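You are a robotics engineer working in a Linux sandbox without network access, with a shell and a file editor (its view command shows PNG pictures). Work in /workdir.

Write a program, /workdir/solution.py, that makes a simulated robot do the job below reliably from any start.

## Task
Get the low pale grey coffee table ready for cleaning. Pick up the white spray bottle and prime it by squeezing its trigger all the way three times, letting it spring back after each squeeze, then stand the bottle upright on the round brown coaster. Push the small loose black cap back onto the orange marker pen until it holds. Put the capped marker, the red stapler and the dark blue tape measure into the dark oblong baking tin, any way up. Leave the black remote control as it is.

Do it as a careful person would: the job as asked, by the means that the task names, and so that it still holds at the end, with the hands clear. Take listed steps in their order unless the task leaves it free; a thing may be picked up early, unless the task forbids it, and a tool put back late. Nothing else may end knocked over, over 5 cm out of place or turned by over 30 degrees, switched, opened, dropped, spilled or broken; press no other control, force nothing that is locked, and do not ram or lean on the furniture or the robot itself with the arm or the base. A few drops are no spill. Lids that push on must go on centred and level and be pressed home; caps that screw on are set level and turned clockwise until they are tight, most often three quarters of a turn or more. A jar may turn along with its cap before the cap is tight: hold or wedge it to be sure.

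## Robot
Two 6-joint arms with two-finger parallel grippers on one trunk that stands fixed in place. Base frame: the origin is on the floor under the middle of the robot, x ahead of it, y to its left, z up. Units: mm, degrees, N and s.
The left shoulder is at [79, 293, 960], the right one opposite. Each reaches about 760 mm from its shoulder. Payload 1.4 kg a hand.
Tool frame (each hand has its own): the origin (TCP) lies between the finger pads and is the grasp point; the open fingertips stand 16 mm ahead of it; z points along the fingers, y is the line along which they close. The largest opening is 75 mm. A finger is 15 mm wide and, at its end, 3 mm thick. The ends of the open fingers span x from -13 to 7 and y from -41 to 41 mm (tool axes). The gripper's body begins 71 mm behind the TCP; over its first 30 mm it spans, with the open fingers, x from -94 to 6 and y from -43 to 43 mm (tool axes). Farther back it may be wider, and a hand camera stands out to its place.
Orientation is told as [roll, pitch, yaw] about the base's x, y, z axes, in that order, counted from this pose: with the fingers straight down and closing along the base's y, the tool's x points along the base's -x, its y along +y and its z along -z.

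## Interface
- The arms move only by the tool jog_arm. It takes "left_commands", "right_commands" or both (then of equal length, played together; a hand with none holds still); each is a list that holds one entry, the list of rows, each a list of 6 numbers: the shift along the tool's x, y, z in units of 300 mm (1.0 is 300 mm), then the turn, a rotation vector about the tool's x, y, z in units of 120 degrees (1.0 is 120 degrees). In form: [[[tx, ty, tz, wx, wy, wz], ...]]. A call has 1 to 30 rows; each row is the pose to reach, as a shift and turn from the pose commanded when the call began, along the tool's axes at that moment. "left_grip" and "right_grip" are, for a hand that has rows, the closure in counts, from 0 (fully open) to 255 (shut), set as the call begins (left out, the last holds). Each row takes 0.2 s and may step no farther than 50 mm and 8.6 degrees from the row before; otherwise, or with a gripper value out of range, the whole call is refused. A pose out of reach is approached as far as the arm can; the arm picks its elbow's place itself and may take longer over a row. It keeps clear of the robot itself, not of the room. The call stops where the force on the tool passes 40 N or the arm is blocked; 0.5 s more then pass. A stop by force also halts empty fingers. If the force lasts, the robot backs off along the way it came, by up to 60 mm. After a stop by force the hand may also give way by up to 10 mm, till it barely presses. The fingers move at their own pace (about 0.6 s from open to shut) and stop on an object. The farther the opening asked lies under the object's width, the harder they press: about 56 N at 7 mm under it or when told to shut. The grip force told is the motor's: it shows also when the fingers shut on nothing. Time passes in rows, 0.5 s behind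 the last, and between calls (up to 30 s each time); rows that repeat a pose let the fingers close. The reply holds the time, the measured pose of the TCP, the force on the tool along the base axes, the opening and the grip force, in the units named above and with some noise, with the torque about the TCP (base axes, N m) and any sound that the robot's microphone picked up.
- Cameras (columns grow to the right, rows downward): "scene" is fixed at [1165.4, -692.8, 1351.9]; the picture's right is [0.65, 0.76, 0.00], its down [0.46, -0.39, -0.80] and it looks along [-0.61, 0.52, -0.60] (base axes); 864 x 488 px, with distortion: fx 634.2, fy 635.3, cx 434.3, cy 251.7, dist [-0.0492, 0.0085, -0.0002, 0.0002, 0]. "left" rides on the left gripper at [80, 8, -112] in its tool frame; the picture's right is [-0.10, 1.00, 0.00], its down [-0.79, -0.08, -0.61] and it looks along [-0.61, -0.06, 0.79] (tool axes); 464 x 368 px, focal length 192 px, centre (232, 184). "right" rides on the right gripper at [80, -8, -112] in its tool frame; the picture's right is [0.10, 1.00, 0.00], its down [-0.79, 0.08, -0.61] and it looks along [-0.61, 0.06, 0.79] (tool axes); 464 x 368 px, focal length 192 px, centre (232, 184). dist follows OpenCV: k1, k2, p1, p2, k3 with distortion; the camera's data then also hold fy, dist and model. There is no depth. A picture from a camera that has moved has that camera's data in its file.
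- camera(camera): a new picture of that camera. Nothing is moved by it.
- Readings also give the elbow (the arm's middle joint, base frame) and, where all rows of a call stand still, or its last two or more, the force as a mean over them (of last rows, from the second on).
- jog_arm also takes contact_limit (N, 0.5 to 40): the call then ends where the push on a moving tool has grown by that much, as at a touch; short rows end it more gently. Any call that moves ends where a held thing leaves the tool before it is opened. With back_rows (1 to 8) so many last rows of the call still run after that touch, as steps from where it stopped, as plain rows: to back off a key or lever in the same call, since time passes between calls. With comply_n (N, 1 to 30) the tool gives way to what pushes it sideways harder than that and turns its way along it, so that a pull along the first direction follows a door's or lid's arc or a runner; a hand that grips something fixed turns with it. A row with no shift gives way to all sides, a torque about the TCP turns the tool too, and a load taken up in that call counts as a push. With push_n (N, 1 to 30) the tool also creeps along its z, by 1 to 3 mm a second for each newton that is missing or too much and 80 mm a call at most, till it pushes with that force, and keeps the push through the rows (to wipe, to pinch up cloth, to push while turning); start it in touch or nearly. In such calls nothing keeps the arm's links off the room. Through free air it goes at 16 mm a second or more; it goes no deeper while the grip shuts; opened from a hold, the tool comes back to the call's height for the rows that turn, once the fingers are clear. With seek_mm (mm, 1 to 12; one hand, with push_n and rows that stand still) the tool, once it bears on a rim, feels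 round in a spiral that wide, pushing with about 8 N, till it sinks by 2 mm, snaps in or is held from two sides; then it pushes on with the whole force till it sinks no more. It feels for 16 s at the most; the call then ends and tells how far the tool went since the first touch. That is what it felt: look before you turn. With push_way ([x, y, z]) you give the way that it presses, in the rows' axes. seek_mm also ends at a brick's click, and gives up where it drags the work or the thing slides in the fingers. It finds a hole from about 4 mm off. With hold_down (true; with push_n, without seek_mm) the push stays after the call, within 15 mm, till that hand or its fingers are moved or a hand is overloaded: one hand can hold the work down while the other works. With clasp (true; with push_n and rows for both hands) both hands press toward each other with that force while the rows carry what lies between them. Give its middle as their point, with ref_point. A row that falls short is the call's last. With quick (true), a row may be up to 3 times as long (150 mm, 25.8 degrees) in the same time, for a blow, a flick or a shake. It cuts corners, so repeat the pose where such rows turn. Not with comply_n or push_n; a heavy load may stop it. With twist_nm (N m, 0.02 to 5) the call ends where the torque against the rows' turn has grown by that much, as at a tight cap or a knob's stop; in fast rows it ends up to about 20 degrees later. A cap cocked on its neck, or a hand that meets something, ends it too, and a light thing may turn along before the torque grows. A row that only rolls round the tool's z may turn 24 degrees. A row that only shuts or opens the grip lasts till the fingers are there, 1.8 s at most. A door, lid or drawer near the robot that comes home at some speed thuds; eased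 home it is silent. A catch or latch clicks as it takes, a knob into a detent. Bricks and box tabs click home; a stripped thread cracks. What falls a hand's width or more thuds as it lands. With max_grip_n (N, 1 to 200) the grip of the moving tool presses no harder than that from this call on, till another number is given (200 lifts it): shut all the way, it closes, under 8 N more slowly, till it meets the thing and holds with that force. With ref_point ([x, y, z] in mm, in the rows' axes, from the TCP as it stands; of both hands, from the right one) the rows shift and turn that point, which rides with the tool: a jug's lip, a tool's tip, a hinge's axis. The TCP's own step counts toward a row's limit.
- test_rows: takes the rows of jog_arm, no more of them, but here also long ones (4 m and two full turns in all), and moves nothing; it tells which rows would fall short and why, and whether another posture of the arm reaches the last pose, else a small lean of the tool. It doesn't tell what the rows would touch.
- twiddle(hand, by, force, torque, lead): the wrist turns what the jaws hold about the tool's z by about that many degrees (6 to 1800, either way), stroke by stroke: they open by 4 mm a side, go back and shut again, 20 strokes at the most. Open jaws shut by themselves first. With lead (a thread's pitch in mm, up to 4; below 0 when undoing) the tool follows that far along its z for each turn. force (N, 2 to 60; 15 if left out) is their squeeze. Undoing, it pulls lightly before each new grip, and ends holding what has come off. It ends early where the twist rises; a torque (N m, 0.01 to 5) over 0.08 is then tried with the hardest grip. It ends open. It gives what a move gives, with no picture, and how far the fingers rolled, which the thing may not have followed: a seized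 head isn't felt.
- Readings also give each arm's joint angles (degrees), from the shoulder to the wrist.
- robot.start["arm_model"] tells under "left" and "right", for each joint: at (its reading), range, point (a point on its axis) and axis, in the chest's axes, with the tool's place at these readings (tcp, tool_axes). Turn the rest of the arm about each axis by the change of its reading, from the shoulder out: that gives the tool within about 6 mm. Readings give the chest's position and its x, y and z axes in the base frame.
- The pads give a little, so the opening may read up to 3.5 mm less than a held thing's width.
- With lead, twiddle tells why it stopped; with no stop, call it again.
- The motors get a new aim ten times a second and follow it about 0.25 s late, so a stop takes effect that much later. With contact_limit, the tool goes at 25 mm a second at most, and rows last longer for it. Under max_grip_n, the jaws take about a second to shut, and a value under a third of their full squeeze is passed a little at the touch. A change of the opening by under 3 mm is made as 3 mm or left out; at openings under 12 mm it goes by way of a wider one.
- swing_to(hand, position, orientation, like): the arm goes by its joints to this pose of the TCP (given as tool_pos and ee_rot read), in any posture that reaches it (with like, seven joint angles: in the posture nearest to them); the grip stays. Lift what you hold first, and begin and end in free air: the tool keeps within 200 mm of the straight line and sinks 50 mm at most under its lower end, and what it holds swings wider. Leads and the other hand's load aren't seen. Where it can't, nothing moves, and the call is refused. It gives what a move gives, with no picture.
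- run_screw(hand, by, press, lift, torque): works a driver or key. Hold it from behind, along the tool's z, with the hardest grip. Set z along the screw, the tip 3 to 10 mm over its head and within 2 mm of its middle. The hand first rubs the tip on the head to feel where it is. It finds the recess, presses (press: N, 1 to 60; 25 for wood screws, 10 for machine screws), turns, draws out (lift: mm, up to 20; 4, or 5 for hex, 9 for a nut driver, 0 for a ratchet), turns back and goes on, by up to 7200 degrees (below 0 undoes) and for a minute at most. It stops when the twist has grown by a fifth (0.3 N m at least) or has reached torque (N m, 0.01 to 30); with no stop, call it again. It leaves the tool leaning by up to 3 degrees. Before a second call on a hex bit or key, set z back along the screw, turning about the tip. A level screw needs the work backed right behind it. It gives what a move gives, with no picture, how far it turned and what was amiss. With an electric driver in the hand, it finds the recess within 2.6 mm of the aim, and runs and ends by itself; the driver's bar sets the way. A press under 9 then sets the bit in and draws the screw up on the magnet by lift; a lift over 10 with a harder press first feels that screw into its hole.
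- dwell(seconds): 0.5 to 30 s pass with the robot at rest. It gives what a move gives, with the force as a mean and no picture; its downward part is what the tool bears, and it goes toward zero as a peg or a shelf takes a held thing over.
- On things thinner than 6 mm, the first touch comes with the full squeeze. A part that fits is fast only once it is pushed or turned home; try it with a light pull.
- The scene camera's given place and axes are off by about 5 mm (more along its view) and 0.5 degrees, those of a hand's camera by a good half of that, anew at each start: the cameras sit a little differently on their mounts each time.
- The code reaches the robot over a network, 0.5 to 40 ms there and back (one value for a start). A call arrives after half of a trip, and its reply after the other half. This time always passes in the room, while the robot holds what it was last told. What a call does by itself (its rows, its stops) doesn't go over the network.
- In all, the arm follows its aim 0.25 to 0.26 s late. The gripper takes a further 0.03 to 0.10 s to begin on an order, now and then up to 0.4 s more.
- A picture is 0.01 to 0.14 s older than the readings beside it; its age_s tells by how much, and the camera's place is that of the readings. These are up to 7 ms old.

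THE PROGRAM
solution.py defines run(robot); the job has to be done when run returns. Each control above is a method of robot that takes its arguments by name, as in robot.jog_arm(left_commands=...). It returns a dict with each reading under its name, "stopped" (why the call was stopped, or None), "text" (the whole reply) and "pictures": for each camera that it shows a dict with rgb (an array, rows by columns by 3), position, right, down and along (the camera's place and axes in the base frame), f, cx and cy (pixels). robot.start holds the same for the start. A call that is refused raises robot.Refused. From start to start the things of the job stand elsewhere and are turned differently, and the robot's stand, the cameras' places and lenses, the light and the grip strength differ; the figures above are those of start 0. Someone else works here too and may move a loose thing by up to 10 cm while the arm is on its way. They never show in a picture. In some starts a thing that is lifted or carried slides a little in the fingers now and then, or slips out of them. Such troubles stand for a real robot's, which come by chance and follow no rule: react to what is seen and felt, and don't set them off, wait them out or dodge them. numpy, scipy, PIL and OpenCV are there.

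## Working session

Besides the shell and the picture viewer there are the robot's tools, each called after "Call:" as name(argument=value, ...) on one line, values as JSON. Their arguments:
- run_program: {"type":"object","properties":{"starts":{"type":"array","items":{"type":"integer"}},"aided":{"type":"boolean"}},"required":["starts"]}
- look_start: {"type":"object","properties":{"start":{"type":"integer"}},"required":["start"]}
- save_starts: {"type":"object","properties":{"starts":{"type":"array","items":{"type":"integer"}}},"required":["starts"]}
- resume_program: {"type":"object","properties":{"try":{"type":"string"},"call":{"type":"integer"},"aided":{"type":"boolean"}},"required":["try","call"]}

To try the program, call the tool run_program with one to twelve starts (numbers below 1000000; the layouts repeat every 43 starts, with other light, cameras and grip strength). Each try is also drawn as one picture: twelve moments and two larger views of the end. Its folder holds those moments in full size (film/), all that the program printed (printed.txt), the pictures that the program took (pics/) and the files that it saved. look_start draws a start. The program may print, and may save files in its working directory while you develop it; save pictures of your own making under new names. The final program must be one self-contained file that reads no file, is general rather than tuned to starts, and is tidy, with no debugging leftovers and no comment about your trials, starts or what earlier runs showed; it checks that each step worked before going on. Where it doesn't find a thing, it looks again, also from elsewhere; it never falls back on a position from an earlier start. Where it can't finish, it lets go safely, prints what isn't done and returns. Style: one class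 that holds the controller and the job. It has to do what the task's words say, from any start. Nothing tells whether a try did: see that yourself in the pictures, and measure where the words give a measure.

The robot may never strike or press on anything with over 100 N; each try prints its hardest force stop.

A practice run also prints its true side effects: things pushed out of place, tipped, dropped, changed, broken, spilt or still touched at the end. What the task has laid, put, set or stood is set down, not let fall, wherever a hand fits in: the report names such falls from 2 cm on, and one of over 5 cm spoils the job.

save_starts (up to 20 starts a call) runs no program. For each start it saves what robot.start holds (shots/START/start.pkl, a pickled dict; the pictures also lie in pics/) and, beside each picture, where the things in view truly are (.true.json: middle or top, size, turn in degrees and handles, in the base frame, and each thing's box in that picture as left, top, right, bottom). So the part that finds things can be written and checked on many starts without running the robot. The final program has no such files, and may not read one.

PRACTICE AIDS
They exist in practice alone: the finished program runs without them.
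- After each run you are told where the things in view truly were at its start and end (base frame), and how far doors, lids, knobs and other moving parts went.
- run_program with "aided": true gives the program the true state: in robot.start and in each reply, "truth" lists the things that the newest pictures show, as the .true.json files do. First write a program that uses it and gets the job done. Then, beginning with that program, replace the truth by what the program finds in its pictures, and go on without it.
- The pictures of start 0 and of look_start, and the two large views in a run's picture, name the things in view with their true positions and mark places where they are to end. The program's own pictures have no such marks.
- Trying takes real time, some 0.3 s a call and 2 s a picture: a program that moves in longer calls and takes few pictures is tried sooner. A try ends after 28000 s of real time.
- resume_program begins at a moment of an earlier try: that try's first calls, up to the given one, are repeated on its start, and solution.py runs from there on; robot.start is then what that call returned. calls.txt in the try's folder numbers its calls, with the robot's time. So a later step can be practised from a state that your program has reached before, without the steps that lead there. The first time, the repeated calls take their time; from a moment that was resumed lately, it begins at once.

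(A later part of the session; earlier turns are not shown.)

```bash
cd /workdir && wc -l src/* && cat src/a_geometry.py src/b_arm.py
```

```text
   111 src/a_geometry.py
    88 src/b_arm.py
   180 src/c_shapes.py
    99 src/cc_grips.py
   300 src/d_vision.py
   266 src/e_belief.py
   411 src/f_motion.py
   276 src/g_handling.py
   130 src/h_bottle.py
   255 src/i_cap.py
    64 src/j_tin.py
    83 src/k_job.py
  2263 total
import functools
import heapq
import itertools
from collections import namedtuple
from types import SimpleNamespace

import cv2
import numpy as np
from scipy.ndimage import maximum_filter, minimum_filter
from scipy.spatial import ConvexHull
from scipy.spatial.transform import Rotation

# Lengths are in mm, angles in degrees. A pose is a 4 x 4 matrix; a twist is a
# small motion in a pose's own axes: rotation vector first, then shift.

X, Y, Z = np.eye(3)
RAD = np.pi / 180


def unit(v):
    return v / np.linalg.norm(v, axis=-1, keepdims=True)


def skew(v):
    return np.array([[0, -v[2], v[1]], [v[2], 0, -v[0]], [-v[1], v[0], 0.0]])


def shift(x=0.0, y=0.0, z=0.0):
    pose = np.eye(4)
    pose[:3, 3] = x, y, z
    return pose


def turn(axis, angle):
    """The pose turned about a unit axis, by one angle or by each of many."""
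    k, angle = np.zeros((4, 4)), np.asarray(angle)[..., None, None] * RAD
    k[:3, :3] = skew(axis)
    return np.eye(4) + np.sin(angle) * k + (1 - np.cos(angle)) * (k @ k)


def spun(pose, angle, axis=Z):
    """A pose turned on the spot about one of the room's directions."""
    return shift(*pose[:3, 3]) @ turn(axis, angle) @ shift(*-pose[:3, 3]) @ pose


def from_twist(twist):
    angle = np.linalg.norm(twist[:3])
    return shift(*twist[3:]) @ turn(np.array(twist[:3]) / (angle or 1), angle)


def to_twist(pose):
    return np.r_[Rotation.from_matrix(pose[:3, :3]).as_rotvec() / RAD, pose[:3, 3]]


def inverse(pose):
    back = np.eye(4)
    back[:3, :3] = pose[:3, :3].T
    back[:3, 3] = -pose[:3, 3] @ pose[:3, :3]
    return back


def carry(pose, points):
    return np.asarray(points) @ pose[:3, :3].T + pose[:3, 3]


def apart(a, b):
    """The distance and the angle between two poses."""
    cosine = (np.sum(a[:3, :3] * b[:3, :3]) - 1) / 2
    return np.linalg.norm(a[:3, 3] - b[:3, 3]), np.arccos(np.clip(cosine, -1, 1)) / RAD


def between(a, b, step):
    """The poses on the straight way from a to b, a step (mm) or less apart, a left out."""
    twist = to_twist(inverse(a) @ b)
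    count = int(max(np.linalg.norm(twist[3:]), 5.5 * np.linalg.norm(twist[:3])) / step) + 1
    return [a @ from_twist(twist * (i + 1) / count) for i in range(count)]


def paced(poses, pace):
    """A path of poses cut into steps of the given length, shorter at both ends."""
    run = np.cumsum([0] + [max(distance, 5.5 * angle) + 1e-6
                           for distance, angle in map(apart, poses, poses[1:])])
    speeds = np.arange(np.ceil(run[-1] / pace) + 1)
    speeds = np.minimum(np.minimum(speeds, speeds[::-1]) + 0.5, 1)
    marks = np.interp(speeds.cumsum() * run[-1] / speeds.sum(), run, np.arange(len(run)))
    firsts = np.minimum(marks.astype(int), len(poses) - 2)
    return [poses[i] @ from_twist(to_twist(inverse(poses[i]) @ poses[i + 1]) * (mark - i))
            for i, mark in zip(firsts, marks)]


def lever(frame, body):
    """Maps a twist of a frame to the twist of a body that rides on it."""
    seen = inverse(body) @ frame
    matrix = np.zeros((6, 6))
    matrix[:3, :3] = matrix[3:, 3:] = seen[:3, :3]
    matrix[3:, :3] = skew(seen[:3, 3]) @ seen[:3, :3] * RAD
    return matrix


def heading(v):
    return np.arctan2(v[1], v[0]) / RAD


def wrap(angle):
    return (angle + 180) % 360 - 180


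def ramp(value, zero, one):
    return np.clip((value - zero) / (one - zero), 0, 1)


# The arms. Joints: base yaw, shoulder, elbow and wrist pitch, wrist yaw, roll.

SIDE = {"left": 1, "right": -1}
OTHER = {"left": "right", "right": "left"}
LINKS = [((0, 0, 0), 2), ((20, 0, 0), 1), ((0, 0, 264), 1),
         ((-60, 0, 245), 1), ((0, 0, 74), 0), ((0, 0, 0), 2)]
WRIST_TO_TCP = np.array([44, 0, 166.3])
LOWEST = np.array([-110, -84, 23, -85, -83, -115])
HIGHEST = np.array([110, 119, 165, 85, 83, 115])
STIFFNESS = np.array([80, 80, 80, 10, 10, 10]) * 1000 * RAD  # N mm a degree
MOST_SAG = np.array([1, 4, 4, 12, 8, 3])
FINGERS_DOWN = turn(Y, 180)


def arm_base(hand):
    return np.array([60, 300 * SIDE[hand], 960.0])


def link_poses(hand, joints):
    """The poses of the six links, and last of the tool, for one or many postures."""
    poses = [shift(*arm_base(hand))]
    for (offset, axis), angle in zip(LINKS, joints.T):
        poses.append(poses[-1] @ shift(*offset) @ turn((X, Y, Z)[axis], angle))
    return poses[1:] + [poses[-1] @ shift(*WRIST_TO_TCP)]


def tool_at(hand, joints):
    return link_poses(hand, joints)[-1]


def joints_for(hand, tool):
    """The elbow-up joint angles for one or many tool poses; NaN where it is too far."""
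    x, y, z = (tool[..., :3, 3] - tool[..., :3, :3] @ WRIST_TO_TCP - arm_base(hand)).T
    yaw = np.arctan2(y, x)
    ahead = np.cos(yaw) * tool[..., 0, :3].T + np.sin(yaw) * tool[..., 1, :3].T
    aside = np.cos(yaw) * tool[..., 1, :3].T - np.sin(yaw) * tool[..., 0, :3].T
    pitch = np.arctan2(ahead[2], tool[..., 2, 2])
    out, up = np.hypot(x, y) - 20 - 74 * np.sin(pitch), z - 74 * np.cos(pitch)
    upper, fore = 264, np.hypot(60, 245)
    cosine = (out**2 + up**2 - upper**2 - fore**2) / (2 * upper * fore)
    bend = np.arccos(np.where(abs(cosine) > 1, np.nan, cosine))
    shoulder = np.arctan2(out, up) - np.arctan2(fore * np.sin(bend), upper + fore * cosine)
    elbow = bend + np.arctan2(60, 245)
    return wrap(np.array([yaw, shoulder, elbow, pitch - shoulder - elbow,
                          np.arcsin(np.clip(-aside[2], -1, 1)),
                          np.arctan2(aside[0], aside[1])]).T / RAD)


def yielding(links, point, force):
    """How many degrees the soft joints give under a force at a point."""
    return np.array([np.sum(np.cross(point - link[..., :3, 3], force) * link[..., :3, axis], axis=-1)
                     for link, (_, axis) in zip(links, LINKS)]).T / STIFFNESS


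def friction(links):
    """How many degrees the joints trail their command; the more, the farther the arm is out."""
    out = np.linalg.norm((links[5] - links[0])[:2, 3]) / 400
    return np.maximum([0.14, 0.27, -0.14, -0.2, 0.27, 0.2] + out * np.array([0, 0.47, 0.37, 0.36, 0, 0]), 0.05)


def aimed(point, yaw, tilt, roll=0):
    """A tool pose whose fingers are raised by a tilt from straight down toward a yaw."""
    return shift(*point) @ turn(Z, yaw) @ turn(Y, 180 - tilt) @ turn(Z, roll)


def parked(hand):
    """The joints of an arm that waits, high up and out at its side."""
    return np.array([30 * SIDE[hand], 20, 115, 25, 0, 0])


def travel(a, b):
    """Roughly how far the hand goes between two sets of joint angles."""
    return np.linalg.norm((a - b) * [7, 8, 6, 4, 3, 1.5], axis=-1)


def strain(hand, joints):
    """How awkward postures are: 0 while no joint is near its end, infinite at an end.

    A nearly straight elbow follows its commands badly, and a low one may meet the trunk.
    """
    yaw, shoulder = joints[..., 0] * RAD, joints[..., 1] * RAD
    ahead = (20 + 264 * np.sin(shoulder)) * np.cos(np.minimum(SIDE[hand] * yaw, 0))
    elbow = np.maximum((ahead - 150) / 2, 88 - joints[..., 1])
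    spare = np.concatenate([np.minimum(joints - LOWEST, HIGHEST - joints), elbow[..., None]], axis=-1)
    costs = ramp(spare, 20, 0) ** 2
    costs[..., 2] += 3 * ramp(joints[..., 2], 52, 23) ** 2
    return np.where(spare > 2, costs, np.inf).sum(axis=-1)
```

```bash
cd /workdir && cat src/c_shapes.py src/cc_grips.py
```

```text
# Shapes are lists of convex parts. A standing thing has its origin under its
# middle; the pen and the cap have theirs in the middle, with z toward the tip.

Part = namedtuple("Part", "colour points planes centre radius")


def solid(colour, *point_sets):
    points = np.vstack(point_sets)
    hull = ConvexHull(points)
    centre = (points.min(axis=0) + points.max(axis=0)) / 2
    return Part(colour, points[hull.vertices], np.unique(hull.equations.round(3), axis=0),
                centre, np.linalg.norm(points - centre, axis=1).max())


def ring(z, long, wide=None, corner=None, x=0):
    """A level circle, or a rectangle with round corners, by its half sizes."""
    wide = wide or long
    corner = corner or wide
    angles = np.arange(7.5, 360, 15) * RAD
    cos, sin = np.cos(angles), np.sin(angles)
    return np.c_[x + np.sign(cos) * (long - corner) + corner * cos,
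                 np.sign(sin) * (wide - corner) + corner * sin, z + 0 * cos]


def slab(half, *profile):
    """A profile in the x-z plane, drawn out to both sides."""
    return np.array([(x, y, z) for x, z in profile for y in (-half, half)], float)


def box(xs, ys, zs):
    return np.array(list(itertools.product(xs, ys, zs)), float)


def placed(pose, shape):
    """A shape carried to a pose."""
    back = inverse(pose)
    return [Part(part.colour, carry(pose, part.points), part.planes @ back,
                 carry(pose, part.centre), part.radius) for part in shape]


def parting(a, b):
    """A lower bound of the distance between two parts, by Gilbert's descent."""
    way, best = a.points.mean(axis=0) - b.points.mean(axis=0), -np.inf
    for _ in range(14):
        nearest = a.points[(a.points @ way).argmin()] - b.points[(b.points @ way).argmax()]
        best = max(best, nearest @ way / np.sqrt(way @ way + 1e-9))
        step = nearest - way
        way = way + step * min(max(-way @ step / (step @ step + 1e-9), 0), 1)
    return best


def gap(these, those, most=60.0):
    """A lower bound of the distance between two shapes, negative where they overlap."""
    if not those:
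        return most
    rough = np.linalg.norm(np.array([a.centre for a in these])[:, None]
                           - [b.centre for b in those], axis=2)
    rough -= np.add.outer([a.radius for a in these], [b.radius for b in those])
    for i, j in zip(*np.nonzero(rough < most)):
        a, b, bound = these[i], those[j], rough[i, j]
        for one, other in ((a, b), (b, a)):
            if bound < most:
                heights = (one.points @ other.planes[:, :3].T).min(axis=0) + other.planes[:, 3]
                bound = max(bound, heights.max())
        if -25 < bound < min(most, 14):
            bound = max(bound, parting(a, b))
        most = min(most, bound)
    return most


TABLE = 452
SHAPES = {
    "tin": [solid("dark", ring(0, 104.6, 44.7, 6), ring(67.5, 119.1, 58.6, 12)),
            solid("dark", ring(67.5, 125, 65.2, 17.6), ring(69.5, 125, 65.2, 17.6))],
    "coaster": [solid("brown", ring(0, 48), ring(6, 48))],
    "bottle": [
        solid("teal", ring(208.7, 16.1, x=2), ring(226, 16.1, x=2)),
        solid("teal", ring(226, 10.3, x=2), ring(239, 10.3, x=2)),
        solid("teal", box((-55.5, -44.1), (-7.4, 7.4), (252.3, 266.9))),
        solid("teal", slab(6.4, (-37.7, 247), (-30.5, 245), (-44.1, 220.9), (-38.2, 220.9))),
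        solid("teal", slab(6.4, (-44.1, 220.9), (-38.2, 220.9), (-41.4, 201.3), (-37.1, 201.3))),
        solid(None, slab(12.5, (-43, 249), (-43, 270), (24, 268), (34, 260), (38, 246),
                         (16, 238), (-10, 240))),
        solid(None, slab(12.5, (16, 238), (38, 246), (42, 232), (37, 226))),
        solid(None, ring(178, 13, x=2), ring(207, 13, x=2)),
        solid(None, ring(0, 54, 29, x=2), ring(100, 54, 29, x=2), ring(130, 41, 25, x=2),
              ring(178, 14, x=2))],
    "stapler": [
        solid("dark", ring(0, 74.3, 18.5, 11.9), ring(6.6, 74.3, 18.5, 11.9)),
        solid("red", slab(15.7, (-70.6, 46.1), (-70.2, 51), (69.4, 27.2), (69.5, 36.4)),
              slab(17.8, (-39.4, 44.2), (-39.2, 52.8), (21.1, 35.8), (19.7, 46.2)),
              slab(11.1, (-66.1, 56.4), (-30, 59), (10, 55.3), (45.4, 47.4), (65.1, 39.2))),
        solid(None, box((36, 66), (-14, 14), (8, 28))),
        solid(None, slab(9, (-70, 32), (-70, 45), (36, 20), (36, 32)))],
    "pen": [solid("orange", ring(-61.9, 6.8), ring(41.6, 6.8)),
            solid("orange", ring(41.6, 4.85), ring(53.1, 4.85)),
            solid(None, ring(53.1, 1.8), ring(62, 1.5))],
    "tape": [solid("dark", slab(15, (-27.3, 0.6), (-35.7, 9.6), (-36.1, 32.3), (-31.1, 50.3),
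                                (-18.1, 62.4), (0, 67.2), (16.6, 63.6), (28.3, 53),
                                (33.9, 30.6), (35.5, 1.3)))],
    "remote": [solid("dark", ring(1, 22.5, 85, 5), ring(17, 22.5, 85, 5))],
    "cap": [solid("dark", ring(-15.5, 7), ring(15.5, 7))],
}
MOUTH = 43.5  # where the cap's mouth sits on the pen
SHAPES["marker"] = [SHAPES["pen"][0], *placed(shift(z=MOUTH + 15.5), SHAPES["cap"])]
PEN_TIP = [solid("orange", ring(5, 6.8), ring(41.6, 6.8)), *SHAPES["pen"][1:],
           solid(None, ring(-61.9, 6.8), ring(5, 6.8))]
TIN_WALLS = ([solid(None, side * box((-105, 105), (43, 45), (0,)),
                    side * box((-125, 125), (57.5, 65.2), (69.5,)))
              for side in ([1, 1, 1], [1, -1, 1])]
             + [solid(None, side * box((103, 105), (-45, 45), (0,)),
                      side * box((118, 125), (-65, 65), (69.5,)))
                for side in ([1, 1, 1], [-1, 1, 1])])
# The tin's foot fades into its shadow, so only the edge of its mouth is fitted.
EDGES = {"tin": [solid("dark", ring(69, 119, 59, 12), ring(69.5, 119, 59, 12))]}
WEIGHTS = {"bottle": 8, "stapler": 2.4, "tape": 2.2}  # N
SYMMETRY = {"tin": 180, "remote": 180, "coaster": 5}
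ROUGHNESS = {"tin": 1.2, "tape": 1.0, "stapler": 0.8, "remote": 0.7, "pen": 0.25, "cap": 0.25,
             "marker": 0.25}

# The ways a thing can rest on the table, the usual one first.

UPRIGHT = shift(z=TABLE)
RESTS = {name: [UPRIGHT] for name in SHAPES}
RESTS["pen"] = RESTS["marker"] = [shift(z=TABLE + 6.8) @ turn(Y, 90)]
RESTS["cap"] = [shift(z=TABLE + 15.5), shift(z=TABLE + 7) @ turn(Y, 90)]
for _name, _half in (("bottle", 29), ("stapler", 18), ("tape", 16)):
    RESTS[_name] += [shift(z=TABLE + _half) @ turn(X, angle) for angle in (90, -90)]


def main_part(name):
    return SHAPES[name][1 if name == "stapler" else 0]


def way_of_resting(name, pose):
    return int(np.argmax([rest[2, :3] @ pose[2, :3] for rest in RESTS[name]]))


def settled(name, pose):
    """The resting pose nearest to a pose."""
    if name == "cap" and pose[2, 2] < -0.7:
        pose = pose @ turn(X, 180)
    if name in ("pen", "cap", "marker") and abs(pose[2, 2]) < 0.7:
        pose = pose @ turn(Z, heading(-pose[2, :2]))
    rest = RESTS[name][way_of_resting(name, pose)]
    spin = pose[:3, :3] @ rest[:3, :3].T
    yaw = heading([spin[0, 0] + spin[1, 1], spin[1, 0] - spin[0, 1]])
    return shift(*pose[:2, 3]) @ turn(Z, yaw) @ rest


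# The robot: parts in the axes of the link that carries them; 6 is the tool.

TRUNK = [solid(None, box((-90, 150), (-440, 440), (830, 915))),
         solid(None, box((-90, 90), (-90, 90), (0, 830)))]
ARM = {1: [solid(None, box((-42, 42), (-50, 50), (30, 305)))],
       2: [solid(None, box((-95, 0), (-42, 42), (0, 60)), box((-92, -28), (-38, 38), (275,)))],
       3: [solid(None, box((-90, 32), (-36, 36), (20, 106)))],
       6: [solid(None, ring(-190, 31, x=-44), ring(-101, 31, x=-44)),
           solid(None, box((-94, 6), (-43, 43), (-101, -63))),
           solid(None, box((-14, 80), (-14, 14), (-130, -116))),
           solid(None, slab(22, (72, -117), (88, -104), (107, -127), (92, -141)))]}
FINGER_LEVELS = [(16, -7, 7, 3), (-10, -25, 7.5, 7), (-38, -46, 8, 15.5), (-53, -72, 8, 21),
                 (-71, -94, 8, 24)]
FINGER_RINGS = [box((back, front), (0, thick), (z,)) for z, back, front, thick in FINGER_LEVELS]
FINGER = [solid("dark", *FINGER_RINGS[:2]), solid(None, *FINGER_RINGS[1:3]),
          solid(None, *FINGER_RINGS[2:])]
MIRROR = np.diag([1.0, -1, 1, 1])


def fingers(opening):
    return (placed(shift(y=opening / 2), FINGER)
            + placed(shift(y=-opening / 2) @ MIRROR, FINGER))


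def arm_shape(links, opening):
    """The parts of an arm: those behind the wrist first, the fingers last."""
    return ([part for link, parts in ARM.items() for part in placed(links[link], parts)]
            + placed(links[6], fingers(opening)))


# A grip has a tool's pose in a thing's axes, as it holds and as it comes in. If
# it comes in askew, the closing fingers turn the thing. One that isn't firm only
# serves to bring a thing nearer. For each way that a thing rests, PADS tells
# where the pads go (x, y, height), the hand's headings, the width and a cost.

Grip = namedtuple("Grip", "pose entry width opening cost firm")
ALONG, ROUND = (0, 180), range(0, 360, 15)
PADS = {
    ("bottle", 0): [((x, 0, 254 - x / 7), ALONG, 25, abs(x) / 30) for x in (-14, 0, 14)]
    + [((2, 0, z), ROUND, 29.5, 1.5) for z in (187, 194)],
    ("stapler", 0): [((x, 0, 44 - x / 7), ALONG, 35.5, abs(x) / 40) for x in (-25, 0, 25)],
    ("tape", 0): [((x, 0, z), ALONG, 31, abs(x) / 25 + (z - 44) / 15)
                  for x, z in ((0, 44), (-14, 44), (14, 44), (0, 55))],
    ("pen", 0): [((x, 0, 7), ALONG, 13.6, abs(x) / 100) for x in (-46, -35, -22, -10, 20)],
    ("marker", 0): [((x, 0, 7), ALONG, 13.6, abs(x) / 100) for x in (-40, -20, 0, 20)],
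    ("cap", 0): [((0, 0, 25), ROUND, 14, 0), ((0, 0, 29), ROUND, 14, 1.5)],
    ("cap", 1): [((0, 0, 7), ALONG, 14, 0)],
}
# A stapler on its side is taken at the hinge, where the fingers can't work it.
for _rest, _side in ((1, -1), (2, 1)):
    PADS["bottle", _rest] = [((2, 190 * _side, 29), (90, 270), 29.5, 0)]
    PADS["stapler", _rest] = [((57, 22 * _side, 20), ALONG, 44, 0)]
    PADS["tape", _rest] = [((0, 33.6 * _side, height), ALONG, 66.5, 0) for height in (20, 28)]
YAWS = turn(Z, range(0, 360, 10))
TILTS = (-30, -20, -10, 0, 10, 20, 30, 39, 46, 52, 57, 62, 68, 76, 85)
# The ways to come in: how far askew, how far leaning to a side, the spare
# opening, and how far the fingers stay short. The crooked ones are for long reaches.
ENTRIES = [(0, 0, 28, 0), (0, 0, 18, 0), (0, 0, 11, 0), (0, 0, 24, 9)]
CROOKED = {"bottle": [(18, 0, 36, 0)],
           "stapler": [(15, 0, 33, 0), (30, 0, 40, 0), (0, 26, 30, 6), (0, 38, 30, 6)],
           "tape": [(15, 0, 33, 0), (30, 0, 44, 6)],
           "pen": [(20, 0, 38, 0), (40, 0, 50, 0)], "marker": [(20, 0, 38, 0)],
           "cap": [(0, 0, 24, 12.5)]}


def lowest(shape):
    return min(part.points[:, 2].min() for part in shape)


def hand_shape(pose, opening):
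    return placed(pose, ARM[6] + fingers(opening))


@functools.cache
def grips(name, rest):
    """The grips on a thing that rests in a given way."""
    resting, found = RESTS[name][rest], []
    thing = placed(resting, SHAPES[name])
    entries = ENTRIES + sorted({(side * askew, side * lean, spare, short) for side in (1, -1)
                                for askew, lean, spare, short in CROOKED[name] if rest == 0})
    for (x, y, height), yaws, width, cost in PADS[name, rest]:
        for yaw, tilt, (askew, lean, spare, short) in itertools.product(yaws, TILTS, entries):
            if short and height < 20:
                continue
            pose = aimed((x, y, TABLE + height + abs(lean) / 13), yaw, tilt)
            pose = spun(pose, lean, turn(Z, yaw)[:3, 0]) @ shift(z=-short)
            pose[2, 3] += max(0, TABLE + 1.5 - lowest(placed(pose, FINGER)))
            entry, opening = spun(pose, askew), min(width + spare, 75)
            hands = [hand_shape(entry @ shift(z=-back), opening) for back in (0, 25)]
            hands.append(hand_shape(pose, width + 8))
            if (lowest(hands[0][:4]) > TABLE + 6 and lowest(hands[0]) > TABLE + 1
                    and all(gap(hand, thing, 2) > 1.5 for hand in hands)):
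                awkward = ((tilt / 60) ** 2 + max(0, 28 - spare) / 14
                           + (abs(askew) + abs(lean)) / 10 + short / 4)
                found.append(Grip(inverse(resting) @ pose, inverse(resting) @ entry, width, opening,
                                  cost + awkward, not lean and abs(askew) < 25 and short < 10))
    return found


# The hand that works the trigger comes from either side, with its camera up.

PINCHES = [aimed((-13, 0, 208), yaw, tilt, 180) @ shift(z=-4) for yaw in (90, -90) for tilt in (75, 88)]
SQUEEZED = 51  # the opening with the trigger home, at the most
PINCH_FORCE = 35  # N

# Where the things go in the tin (x, y, yaw), so that all three have room.

SLOTS = {"marker": (-24, -24, 0), "stapler": (-24, 13, 0), "tape": (78, 0, 90)}


@functools.cache
def berths(name, corner):
    """The costs and poses of a thing in the tin's axes: in its slot, for one
    mirror image of the slots, or with none, anywhere on or just over the floor."""
    x, y, yaw = SLOTS[name]
    if corner:
        places = [(abs(nudge) / 20, x * corner[0], (y + nudge) * corner[1], 2) for nudge in (0, 7, -7)]
        turns = (yaw, yaw + 180), (0, 10, -10, 20, -20), (0, 7, -7)
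    else:
        places = [(z / 8, x, y, z) for x, y, z in box(range(-80, 81, 20), (-22, 0, 22), (2, 17))]
        turns = (0, 90, 180, 270), (0, 20, -20), (0,)
    found = []
    for rest, yaw, lean, dip in itertools.product(RESTS[name], *turns):
        pose = turn(Z, yaw) @ turn(X, lean) @ turn(Y, dip) @ rest
        points = np.vstack([part.points for part in placed(pose, SHAPES[name])])
        low, high = points.min(axis=0), points.max(axis=0)
        pose = shift(*-(low + high)[:2] / 2, -low[2]) @ pose
        found += [(cost + abs(lean) / 15 + abs(dip) / 7, shift(*place) @ pose) for cost, *place in places]
    return tuple(map(np.array, zip(*found)))
```

```bash
cd /workdir && cat src/d_vision.py
```

```text
# Pictures: the outlines of the shapes are laid on colour maps and fitted to edges.

COLOURS = ["red", "orange", "teal", "blue", "brown", "dark"]
Outline = namedtuple("Outline", "points pixels normals colours depths share")
Fit = namedtuple("Fit", "twist weight pull quality shown surprise")


def make_view(camera, picture):
    """A picture freed from distortion, with one map for each colour."""
    focal = np.array([picture["f"], picture.get("fy", picture["f"])])
    centre = np.array([picture["cx"], picture["cy"]]) - 0.5
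    rgb = picture["rgb"].astype(np.float32)
    if "dist" in picture:
        lens = np.array([[focal[0], 0, centre[0]], [0, focal[1], centre[1]], [0, 0, 1]])
        rgb = cv2.undistort(rgb, lens, np.array(picture["dist"], float))
    rgb = cv2.GaussianBlur(rgb, (0, 0), 0.6)
    light = rgb.mean(axis=2)
    logs = np.log(rgb + 8)
    warm, yellow = logs[..., 0] - logs[..., 1], logs[..., 1] - logs[..., 2]
    pale = (abs(warm - 0.06) < 0.15) & (abs(yellow) < 0.12) & (light > 95) & (light < 240)
    if pale.sum() > 500:
        warm, yellow = warm - np.median(warm[pale]), yellow - np.median(yellow[pale])
    hue = yellow / np.maximum(warm, 0.05)
    dim = -np.log(light + 12) / 0.7
    maps = [ramp(warm, 0.12, 0.4) * ramp(hue, 0.3, 0.15),
            ramp(warm, 0.15, 0.42) * ramp(hue, 0.15, 0.3),
            ramp(-warm, 0.2, 0.5) * ramp(-yellow, 0.35, 0.2),
            ramp(-yellow, 0.12, 0.35),
            ramp(warm + yellow, 0.02, 0.2) * ramp(warm, 0.5, 0.35) * 0.6 + 0.6 * dim,
            dim]
    plain = ramp(np.hypot(warm, yellow), 0.2, 0.1) * ramp(light, 60, 90)
    given = shift(*picture["position"])
    given[:3, :3] = Rotation.from_matrix(
        np.c_[picture["right"], picture["down"], picture["along"]]).as_matrix()
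    return SimpleNamespace(camera=camera, given=given, focal=focal, centre=centre, rgb=rgb,
                           maps=np.array(maps, np.float32), pale=plain,
                           size=np.array(light.shape[::-1]))


def project(view, points):
    """The pixels of points given in the camera's axes."""
    return points[..., :2] / np.maximum(points[..., 2:], 1) * view.focal + view.centre


def sample(image, pixels):
    grid = pixels.astype(np.float32)
    return cv2.remap(image, grid[..., 0], grid[..., 1], cv2.INTER_LINEAR,
                     borderMode=cv2.BORDER_REPLICATE)


def ray_span(part, eye, points, margin):
    """Where the rays from the eye (0) through the points (1) enter and leave a widened part."""
    start = part.planes[:, :3] @ eye + part.planes[:, 3] - margin
    rate = (points - eye) @ part.planes[:, :3].T
    cross = -start / np.where(rate == 0, 1e-9, rate)
    return (np.where(rate < 0, cross, -np.inf).max(axis=1),
            np.where(rate >= 0, cross, np.inf).min(axis=1))


def outline(view, shape, seen, count=90):
    """Samples along the visible outlines of a shape's coloured parts."""
    eye, rims = inverse(seen)[:3, 3], []
    for part in shape:
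        points = carry(seen, part.points)
        if part.colour in COLOURS and points[:, 2].min() > 25:
            pixels = project(view, points)
            corners = cv2.convexHull(pixels.astype(np.float32), returnPoints=False)[:, 0]
            corners = np.r_[corners, corners[0]]
            sides = np.diff(pixels[corners], axis=0)
            rims.append((part, corners, sides, np.r_[0, np.linalg.norm(sides, axis=1).cumsum()]))
    step = max(1.5, sum(run[-1] for *_, run in rims) / count)
    found = [(np.zeros((0, 3)), np.zeros((0, 2)), np.zeros(0, int), np.zeros(0))]
    for part, corners, sides, run in rims:
        along = np.arange(step / 2, run[-1], step)
        points = np.array([np.interp(along, run, c) for c in part.points[corners].T]).T
        normals = unit(sides[np.searchsorted(run, along) - 1] @ [[0, -1], [1, 0]])
        free = np.ones(len(along), bool)
        for other in shape:
            if other is not part:
                enter, leave = ray_span(other, eye, points, 0.4 if other.colour else 1.5)
                free &= (enter > leave) | ((enter > 1) & (other.colour != part.colour))
        rim = project(view, carry(seen, part.points[corners])).astype(np.float32)
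        depth = np.clip(0.7 * cv2.contourArea(rim) / run[-1], 1.5, 7)
        found.append((points[free], normals[free],
                      np.full(free.sum(), COLOURS.index(part.colour)), np.full(free.sum(), depth)))
    points, normals, colours, depths = map(np.concatenate, zip(*found))
    share = len(points) * step / max(sum(run[-1] for *_, run in rims), 1)
    return Outline(points, project(view, carry(seen, points)), normals, colours, depths, share)


def look_up(view, maps, layers, pixels):
    x, y = np.moveaxis(np.clip(np.rint(pixels), 0, view.size - 1).astype(int), -1, 0)
    return maps[layers, y, x]


def best_shift(view, rim, clear, radius, most=13, hopeful=False):
    """The shift in the picture at which an outline has most contrast, and that contrast.

    If hopeful, a strong colour also counts where it may be covered.
    """
    steps = np.linspace(-radius, radius, 2 * int(min(radius / rim.depths.min(), most) + 1) + 1)
    shifts = np.stack(np.meshgrid(steps, steps), axis=-1).reshape(-1, 1, 2)
    pixels, across = rim.pixels + shifts, rim.normals * rim.depths[:, None]
    contrast = (look_up(view, view.maps, rim.colours, pixels - across)
                - look_up(view, view.maps, rim.colours, pixels + across))
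    usable = look_up(view, clear[None], 0, pixels)
    usable |= hopeful & (contrast > 0.15) & (rim.colours < COLOURS.index("brown"))
    scores = np.where(usable, np.clip(contrast, -0.3, 0.8), 0.15).mean(axis=1)
    scores -= 0.03 * np.linalg.norm(shifts[:, 0], axis=1) / radius
    return shifts[scores.argmax(), 0], scores.max()


def find_edges(view, rim, reach):
    """How far outside each sample its edge lies, and how plain that edge is."""
    steps = np.arange(-reach - 2, reach + 2.1, 0.5)
    lines = rim.pixels[:, None] + steps[:, None] * rim.normals[:, None]
    rgb = sample(view.rgb, lines)
    change = rgb[:, :-2] - rgb[:, 2:]
    # Shading on the pen is stronger than its outline, except in hue.
    sharp = np.where(rim.colours[:, None] == COLOURS.index("orange"),
                     np.maximum(change @ [1.5, -1.5, 0], 0), np.linalg.norm(change, axis=2))
    before, here, after = sharp[:, 2:-4], sharp[:, 3:-3], sharp[:, 4:-2]
    colour = np.zeros(lines.shape[:2])
    for layer in np.unique(rim.colours):
        colour[rim.colours == layer] = sample(view.maps[layer], lines[rim.colours == layer])
    plain = ramp(colour[:, :-8] - colour[:, 8:], 0.05, 0.35) * ramp(here, 3, 14)
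    steps = steps[4:-4]
    score = plain * np.sqrt(here) * (here >= before) * (here >= after)
    best = np.arange(len(score)), (score / (1 + (steps / reach) ** 2)).argmax(axis=1)
    bend = np.minimum(before[best] - 2 * here[best] + after[best], -1e-6)
    fine = np.clip(0.25 * (before[best] - after[best]) / bend, -0.25, 0.25)
    return steps[best[1]] + fine, plain[best] * (score[best] > 0)


def pixel_rates(view, rim, seen):
    """How fast each sample moves outward with each part of the thing's twist."""
    points = carry(seen, rim.points)
    flat = rim.normals * view.focal / points[:, 2:]
    rates = np.c_[flat, -(flat * points[:, :2]).sum(axis=1) / points[:, 2]] @ seen[:3, :3]
    return np.c_[np.cross(rim.points, rates) * RAD, rates]


def fit_shape(view, shape, expected, spread, clear, name=None):
    """Fits a shape to a picture, from a pose with the given covariance.

    The picture's own evidence on the twist is returned as an information
    matrix (weight) and vector (pull). None if too little of the thing shows,
    or if it is too small for how roughly its place is known.
    """
    rim = outline(view, shape, expected)
    if len(rim.points) < 12:
        return None
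    rates = pixel_rates(view, rim, expected)
    radius = 2 + 2.5 * np.sqrt((rates @ spread * rates).sum(axis=1).max())
    if radius > 14 * rim.depths.max():
        return None
    moved = rim.normals @ best_shift(view, rim, clear, radius, hopeful=True)[0]
    twist = spread @ np.linalg.solve(np.eye(6) + rates.T @ rates @ spread / 50, rates.T @ moved / 50)
    shape, roughness = EDGES.get(name, shape), ROUGHNESS.get(name, 0.4)
    slop = np.diag(np.r_[[0.3] * 3, [roughness] * 3] ** 2)
    for reach in np.maximum(rim.depths.max() * np.array([1.6, 1.2, 0.8, 0.5, 0]), 2).round():
        seen = expected @ from_twist(twist)
        rim = outline(view, shape, seen)
        usable = look_up(view, clear[None], 0, rim.pixels)
        if usable.sum() < 8:
            return None
        shown = usable.mean() * min(rim.share / 0.38, 1) ** 2
        rim = Outline(*(field[usable] for field in rim[:-1]), rim.share)
        offsets, plain = find_edges(view, rim, reach)
        rates = np.c_[pixel_rates(view, rim, seen), np.ones(len(plain))]
        wanted, misses = offsets + rates[:, :6] @ twist, offsets
        scale = 0.5 + roughness * view.focal[0] / seen[2, 3]
        for scale in np.maximum(scale, np.multiply(reach, (0.7, 0.5, 0.35))):
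            weights = plain / (1 + (misses / scale) ** 2) ** 2 / scale**2
            both = rates.T * weights @ np.c_[rates, wanted]
            # The seventh unknown is how much blur widens the whole outline.
            both = both[:6] - np.outer(both[:6, 6], both[6]) / (both[6, 6] + 1 / 0.25**2)
            both = np.linalg.solve(np.eye(6) + both[:, :6] @ slop, both)
            weight, pull = both[:, :6], both[:, 7]
            loose = np.linalg.solve(np.eye(6) + weight @ spread, pull)
            twist = spread @ loose
            misses = wanted - rates[:, :6] @ (twist + slop @ loose)
    quality = np.mean(plain * (abs(misses) < 1.3 * scale))
    return Fit(twist, weight, pull, quality, shown, loose @ twist)


def is_sound(fit, least_shown=0.3):
    """Whether a fit can be trusted; the less of a thing shows, the better it has to be."""
    return bool(fit and fit.shown >= least_shown and fit.quality > 0.8 - 0.25 * fit.shown
                and fit.surprise < 20)


def clear_of(view, covers):
    """The pixels outside the parts (in the camera's axes), each widened by its margin."""
    hidden = np.ones(view.size[::-1], np.uint8)
    hidden[3:-3, 3:-3] = 0
    for part, margin in covers:
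        front, behind = part.points[part.points[:, 2] > 15], part.points[part.points[:, 2] <= 15]
        if len(front):
            share = (front[:, None, 2:] - 15) / (front[:, None, 2:] - behind[:, 2:])
            cuts = (front[:, None] + share * (behind - front[:, None])).reshape(-1, 3)
            hull = cv2.convexHull(np.rint(project(view, np.vstack([front, cuts]))).astype(np.int32))
            width = 2 * (1.5 + margin * view.focal[0] / max(part.centre[2], 100))
            cv2.fillConvexPoly(hidden, hull, 1)
            cv2.polylines(hidden, [hull], True, 1, int(width))
    return hidden == 0


def blobs(view, eye, part, clear, near, within):
    """The likeliest places (x, y) of a part: blobs of its colour and size, at its height."""
    cell = 4
    grid = np.stack(np.meshgrid(np.arange(100, 840, cell), np.arange(-720, 720, cell),
                                [part.centre[2]]), axis=-1)[:, :, 0]
    seen = carry(inverse(eye), grid)
    pixels = np.clip(project(view, seen), -10, 2000)
    usable = sample(clear.astype(np.float32), pixels) * (seen[..., 2] > 40).astype(np.float32)
    colour = sample(view.maps[COLOURS.index(part.colour)], pixels)
    pale = sample(view.pale, pixels)
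    colour = np.tanh(1.3 * (colour - np.sum(colour * pale * usable) / (np.sum(pale * usable) + 1)))
    size = 0.25 * np.sqrt(np.ptp(part.points[:, :2], axis=0).prod()) / cell
    inner = (cv2.GaussianBlur(colour * usable, (0, 0), size)
             / np.maximum(cv2.GaussianBlur(usable, (0, 0), size), 1e-4))
    inner[(usable < 0.5) | (np.linalg.norm(grid[..., :2] - near, axis=2) > within)] = -np.inf
    peaks = np.argwhere((inner == maximum_filter(inner, int(3 * size) + 5)) & (inner > -np.inf))
    round_it = np.rint(peaks[:, None] + ring(0, 1.15 * part.radius / cell + 1)[:, :2]).astype(int)
    round_it = tuple(np.moveaxis(np.clip(round_it, 0, np.array(inner.shape) - 1), -1, 0))
    share = usable[round_it] / (usable[round_it].sum(axis=1, keepdims=True) + 4)
    scores = (np.clip(inner[tuple(peaks.T)][:, None] - colour[round_it], -0.5, 1) * share).sum(axis=1)
    if part.centre[2] < TABLE + 100:
        scores *= ramp((pale[round_it] * share).sum(axis=1), 0.15, 0.6)
    return [grid[(*peaks[i],)][:2] for i in np.argsort(-scores) if scores[i] > 0.04]


def on_table(name, pose, slide, spin):
    """The covariance of a thing that may slide on the table, and spin about its main part."""
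    hub = carry(pose, main_part(name).centre)
    rates = lever(shift(*hub[:2], TABLE), pose)
    return rates * np.array([0.2, 0.2, spin, slide, slide, 0.3]) ** 2 @ rates.T


def in_hand(pose):
    """The covariance of a thing that may slide and pivot between the fingers."""
    rates = lever(np.eye(4), pose)
    return rates * np.array([1, 5, 1.5, 3, 0.4, 3]) ** 2 @ rates.T


def likeness(view, name, expected, fit, clear):
    """How much (0 to 1) a fitted outline looks like a thing."""
    seen = expected @ from_twist(fit.twist)
    rim = outline(view, SHAPES[name], seen)
    if not len(rim.points):
        return 0
    return 0.5 * fit.quality + 0.65 * best_shift(view, rim, clear, 0.3)[1]


def support(name, pose, spread, sights):
    """How much some sights (a view, its camera's pose, its clear pixels) speak for a pose."""
    total = 0
    for view, eye, clear in sights:
        fit = fit_shape(view, SHAPES[name], inverse(eye) @ pose, spread, clear, name)
        if fit and fit.shown > 0.4:
            total += fit.shown * (likeness(view, name, inverse(eye) @ pose, fit, clear) - 0.6)
    return total


def shows_blue(view, rim):
    middle = rim.pixels.mean(axis=0)
    inside = middle + np.multiply.outer(np.arange(0, 1, 0.1), rim.pixels - middle)
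    return (look_up(view, view.maps, COLOURS.index("blue"), inside) > 0.4).mean() > 0.015


def search(view, eye, clear, name, rests, near, within):
    """How well (0 to 1) and where a thing that rests in one of the given ways fits a picture."""
    shape, back, guesses = SHAPES[name], inverse(eye), []
    for rest in rests:
        main = placed(rest, [main_part(name)])[0]
        stands_round = name in ("cap", "coaster") and abs(rest[2, 2]) > 0.9
        for place in blobs(view, eye, main, clear, near, within)[:16 if stands_round else 3]:
            for yaw in range(0, 1 if stands_round else 360, 15):
                pose = shift(*place) @ turn(Z, yaw) @ shift(*-main.centre[:2]) @ rest
                rim = outline(view, shape, back @ pose, 40)
                if len(rim.points) >= 12:
                    rates = pixel_rates(view, rim, back @ pose)
                    radius = 2 + 0.3 * np.ptp(rim.pixels, axis=0).max() / (1 + (name == "bottle"))
                    moved, contrast = best_shift(view, rim, clear, radius, 5)
                    spread = on_table(name, pose, 100, 0.1)
                    twist = spread @ np.linalg.solve(np.eye(6) + rates.T @ rates @ spread,
                                                     rates.T @ rim.normals @ moved)
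                    guesses.append((contrast, pose @ from_twist(twist)))
    found = [(0, None)]
    for _, pose in sorted(guesses, key=lambda guess: -guess[0])[:8]:
        spread = on_table(name, pose, 6, 8) + np.diag([1, 1, 1, 4, 4, 4])
        fit = fit_shape(view, shape, back @ pose, spread, clear, name)
        if fit and fit.shown > 0.5:
            score, pose = likeness(view, name, back @ pose, fit, clear), pose @ from_twist(fit.twist)
            if score and (name != "tape" or shows_blue(view, outline(view, shape, back @ pose))):
                found.append((score, settled(name, pose)))
    return max(found, key=lambda entry: entry[0])
```

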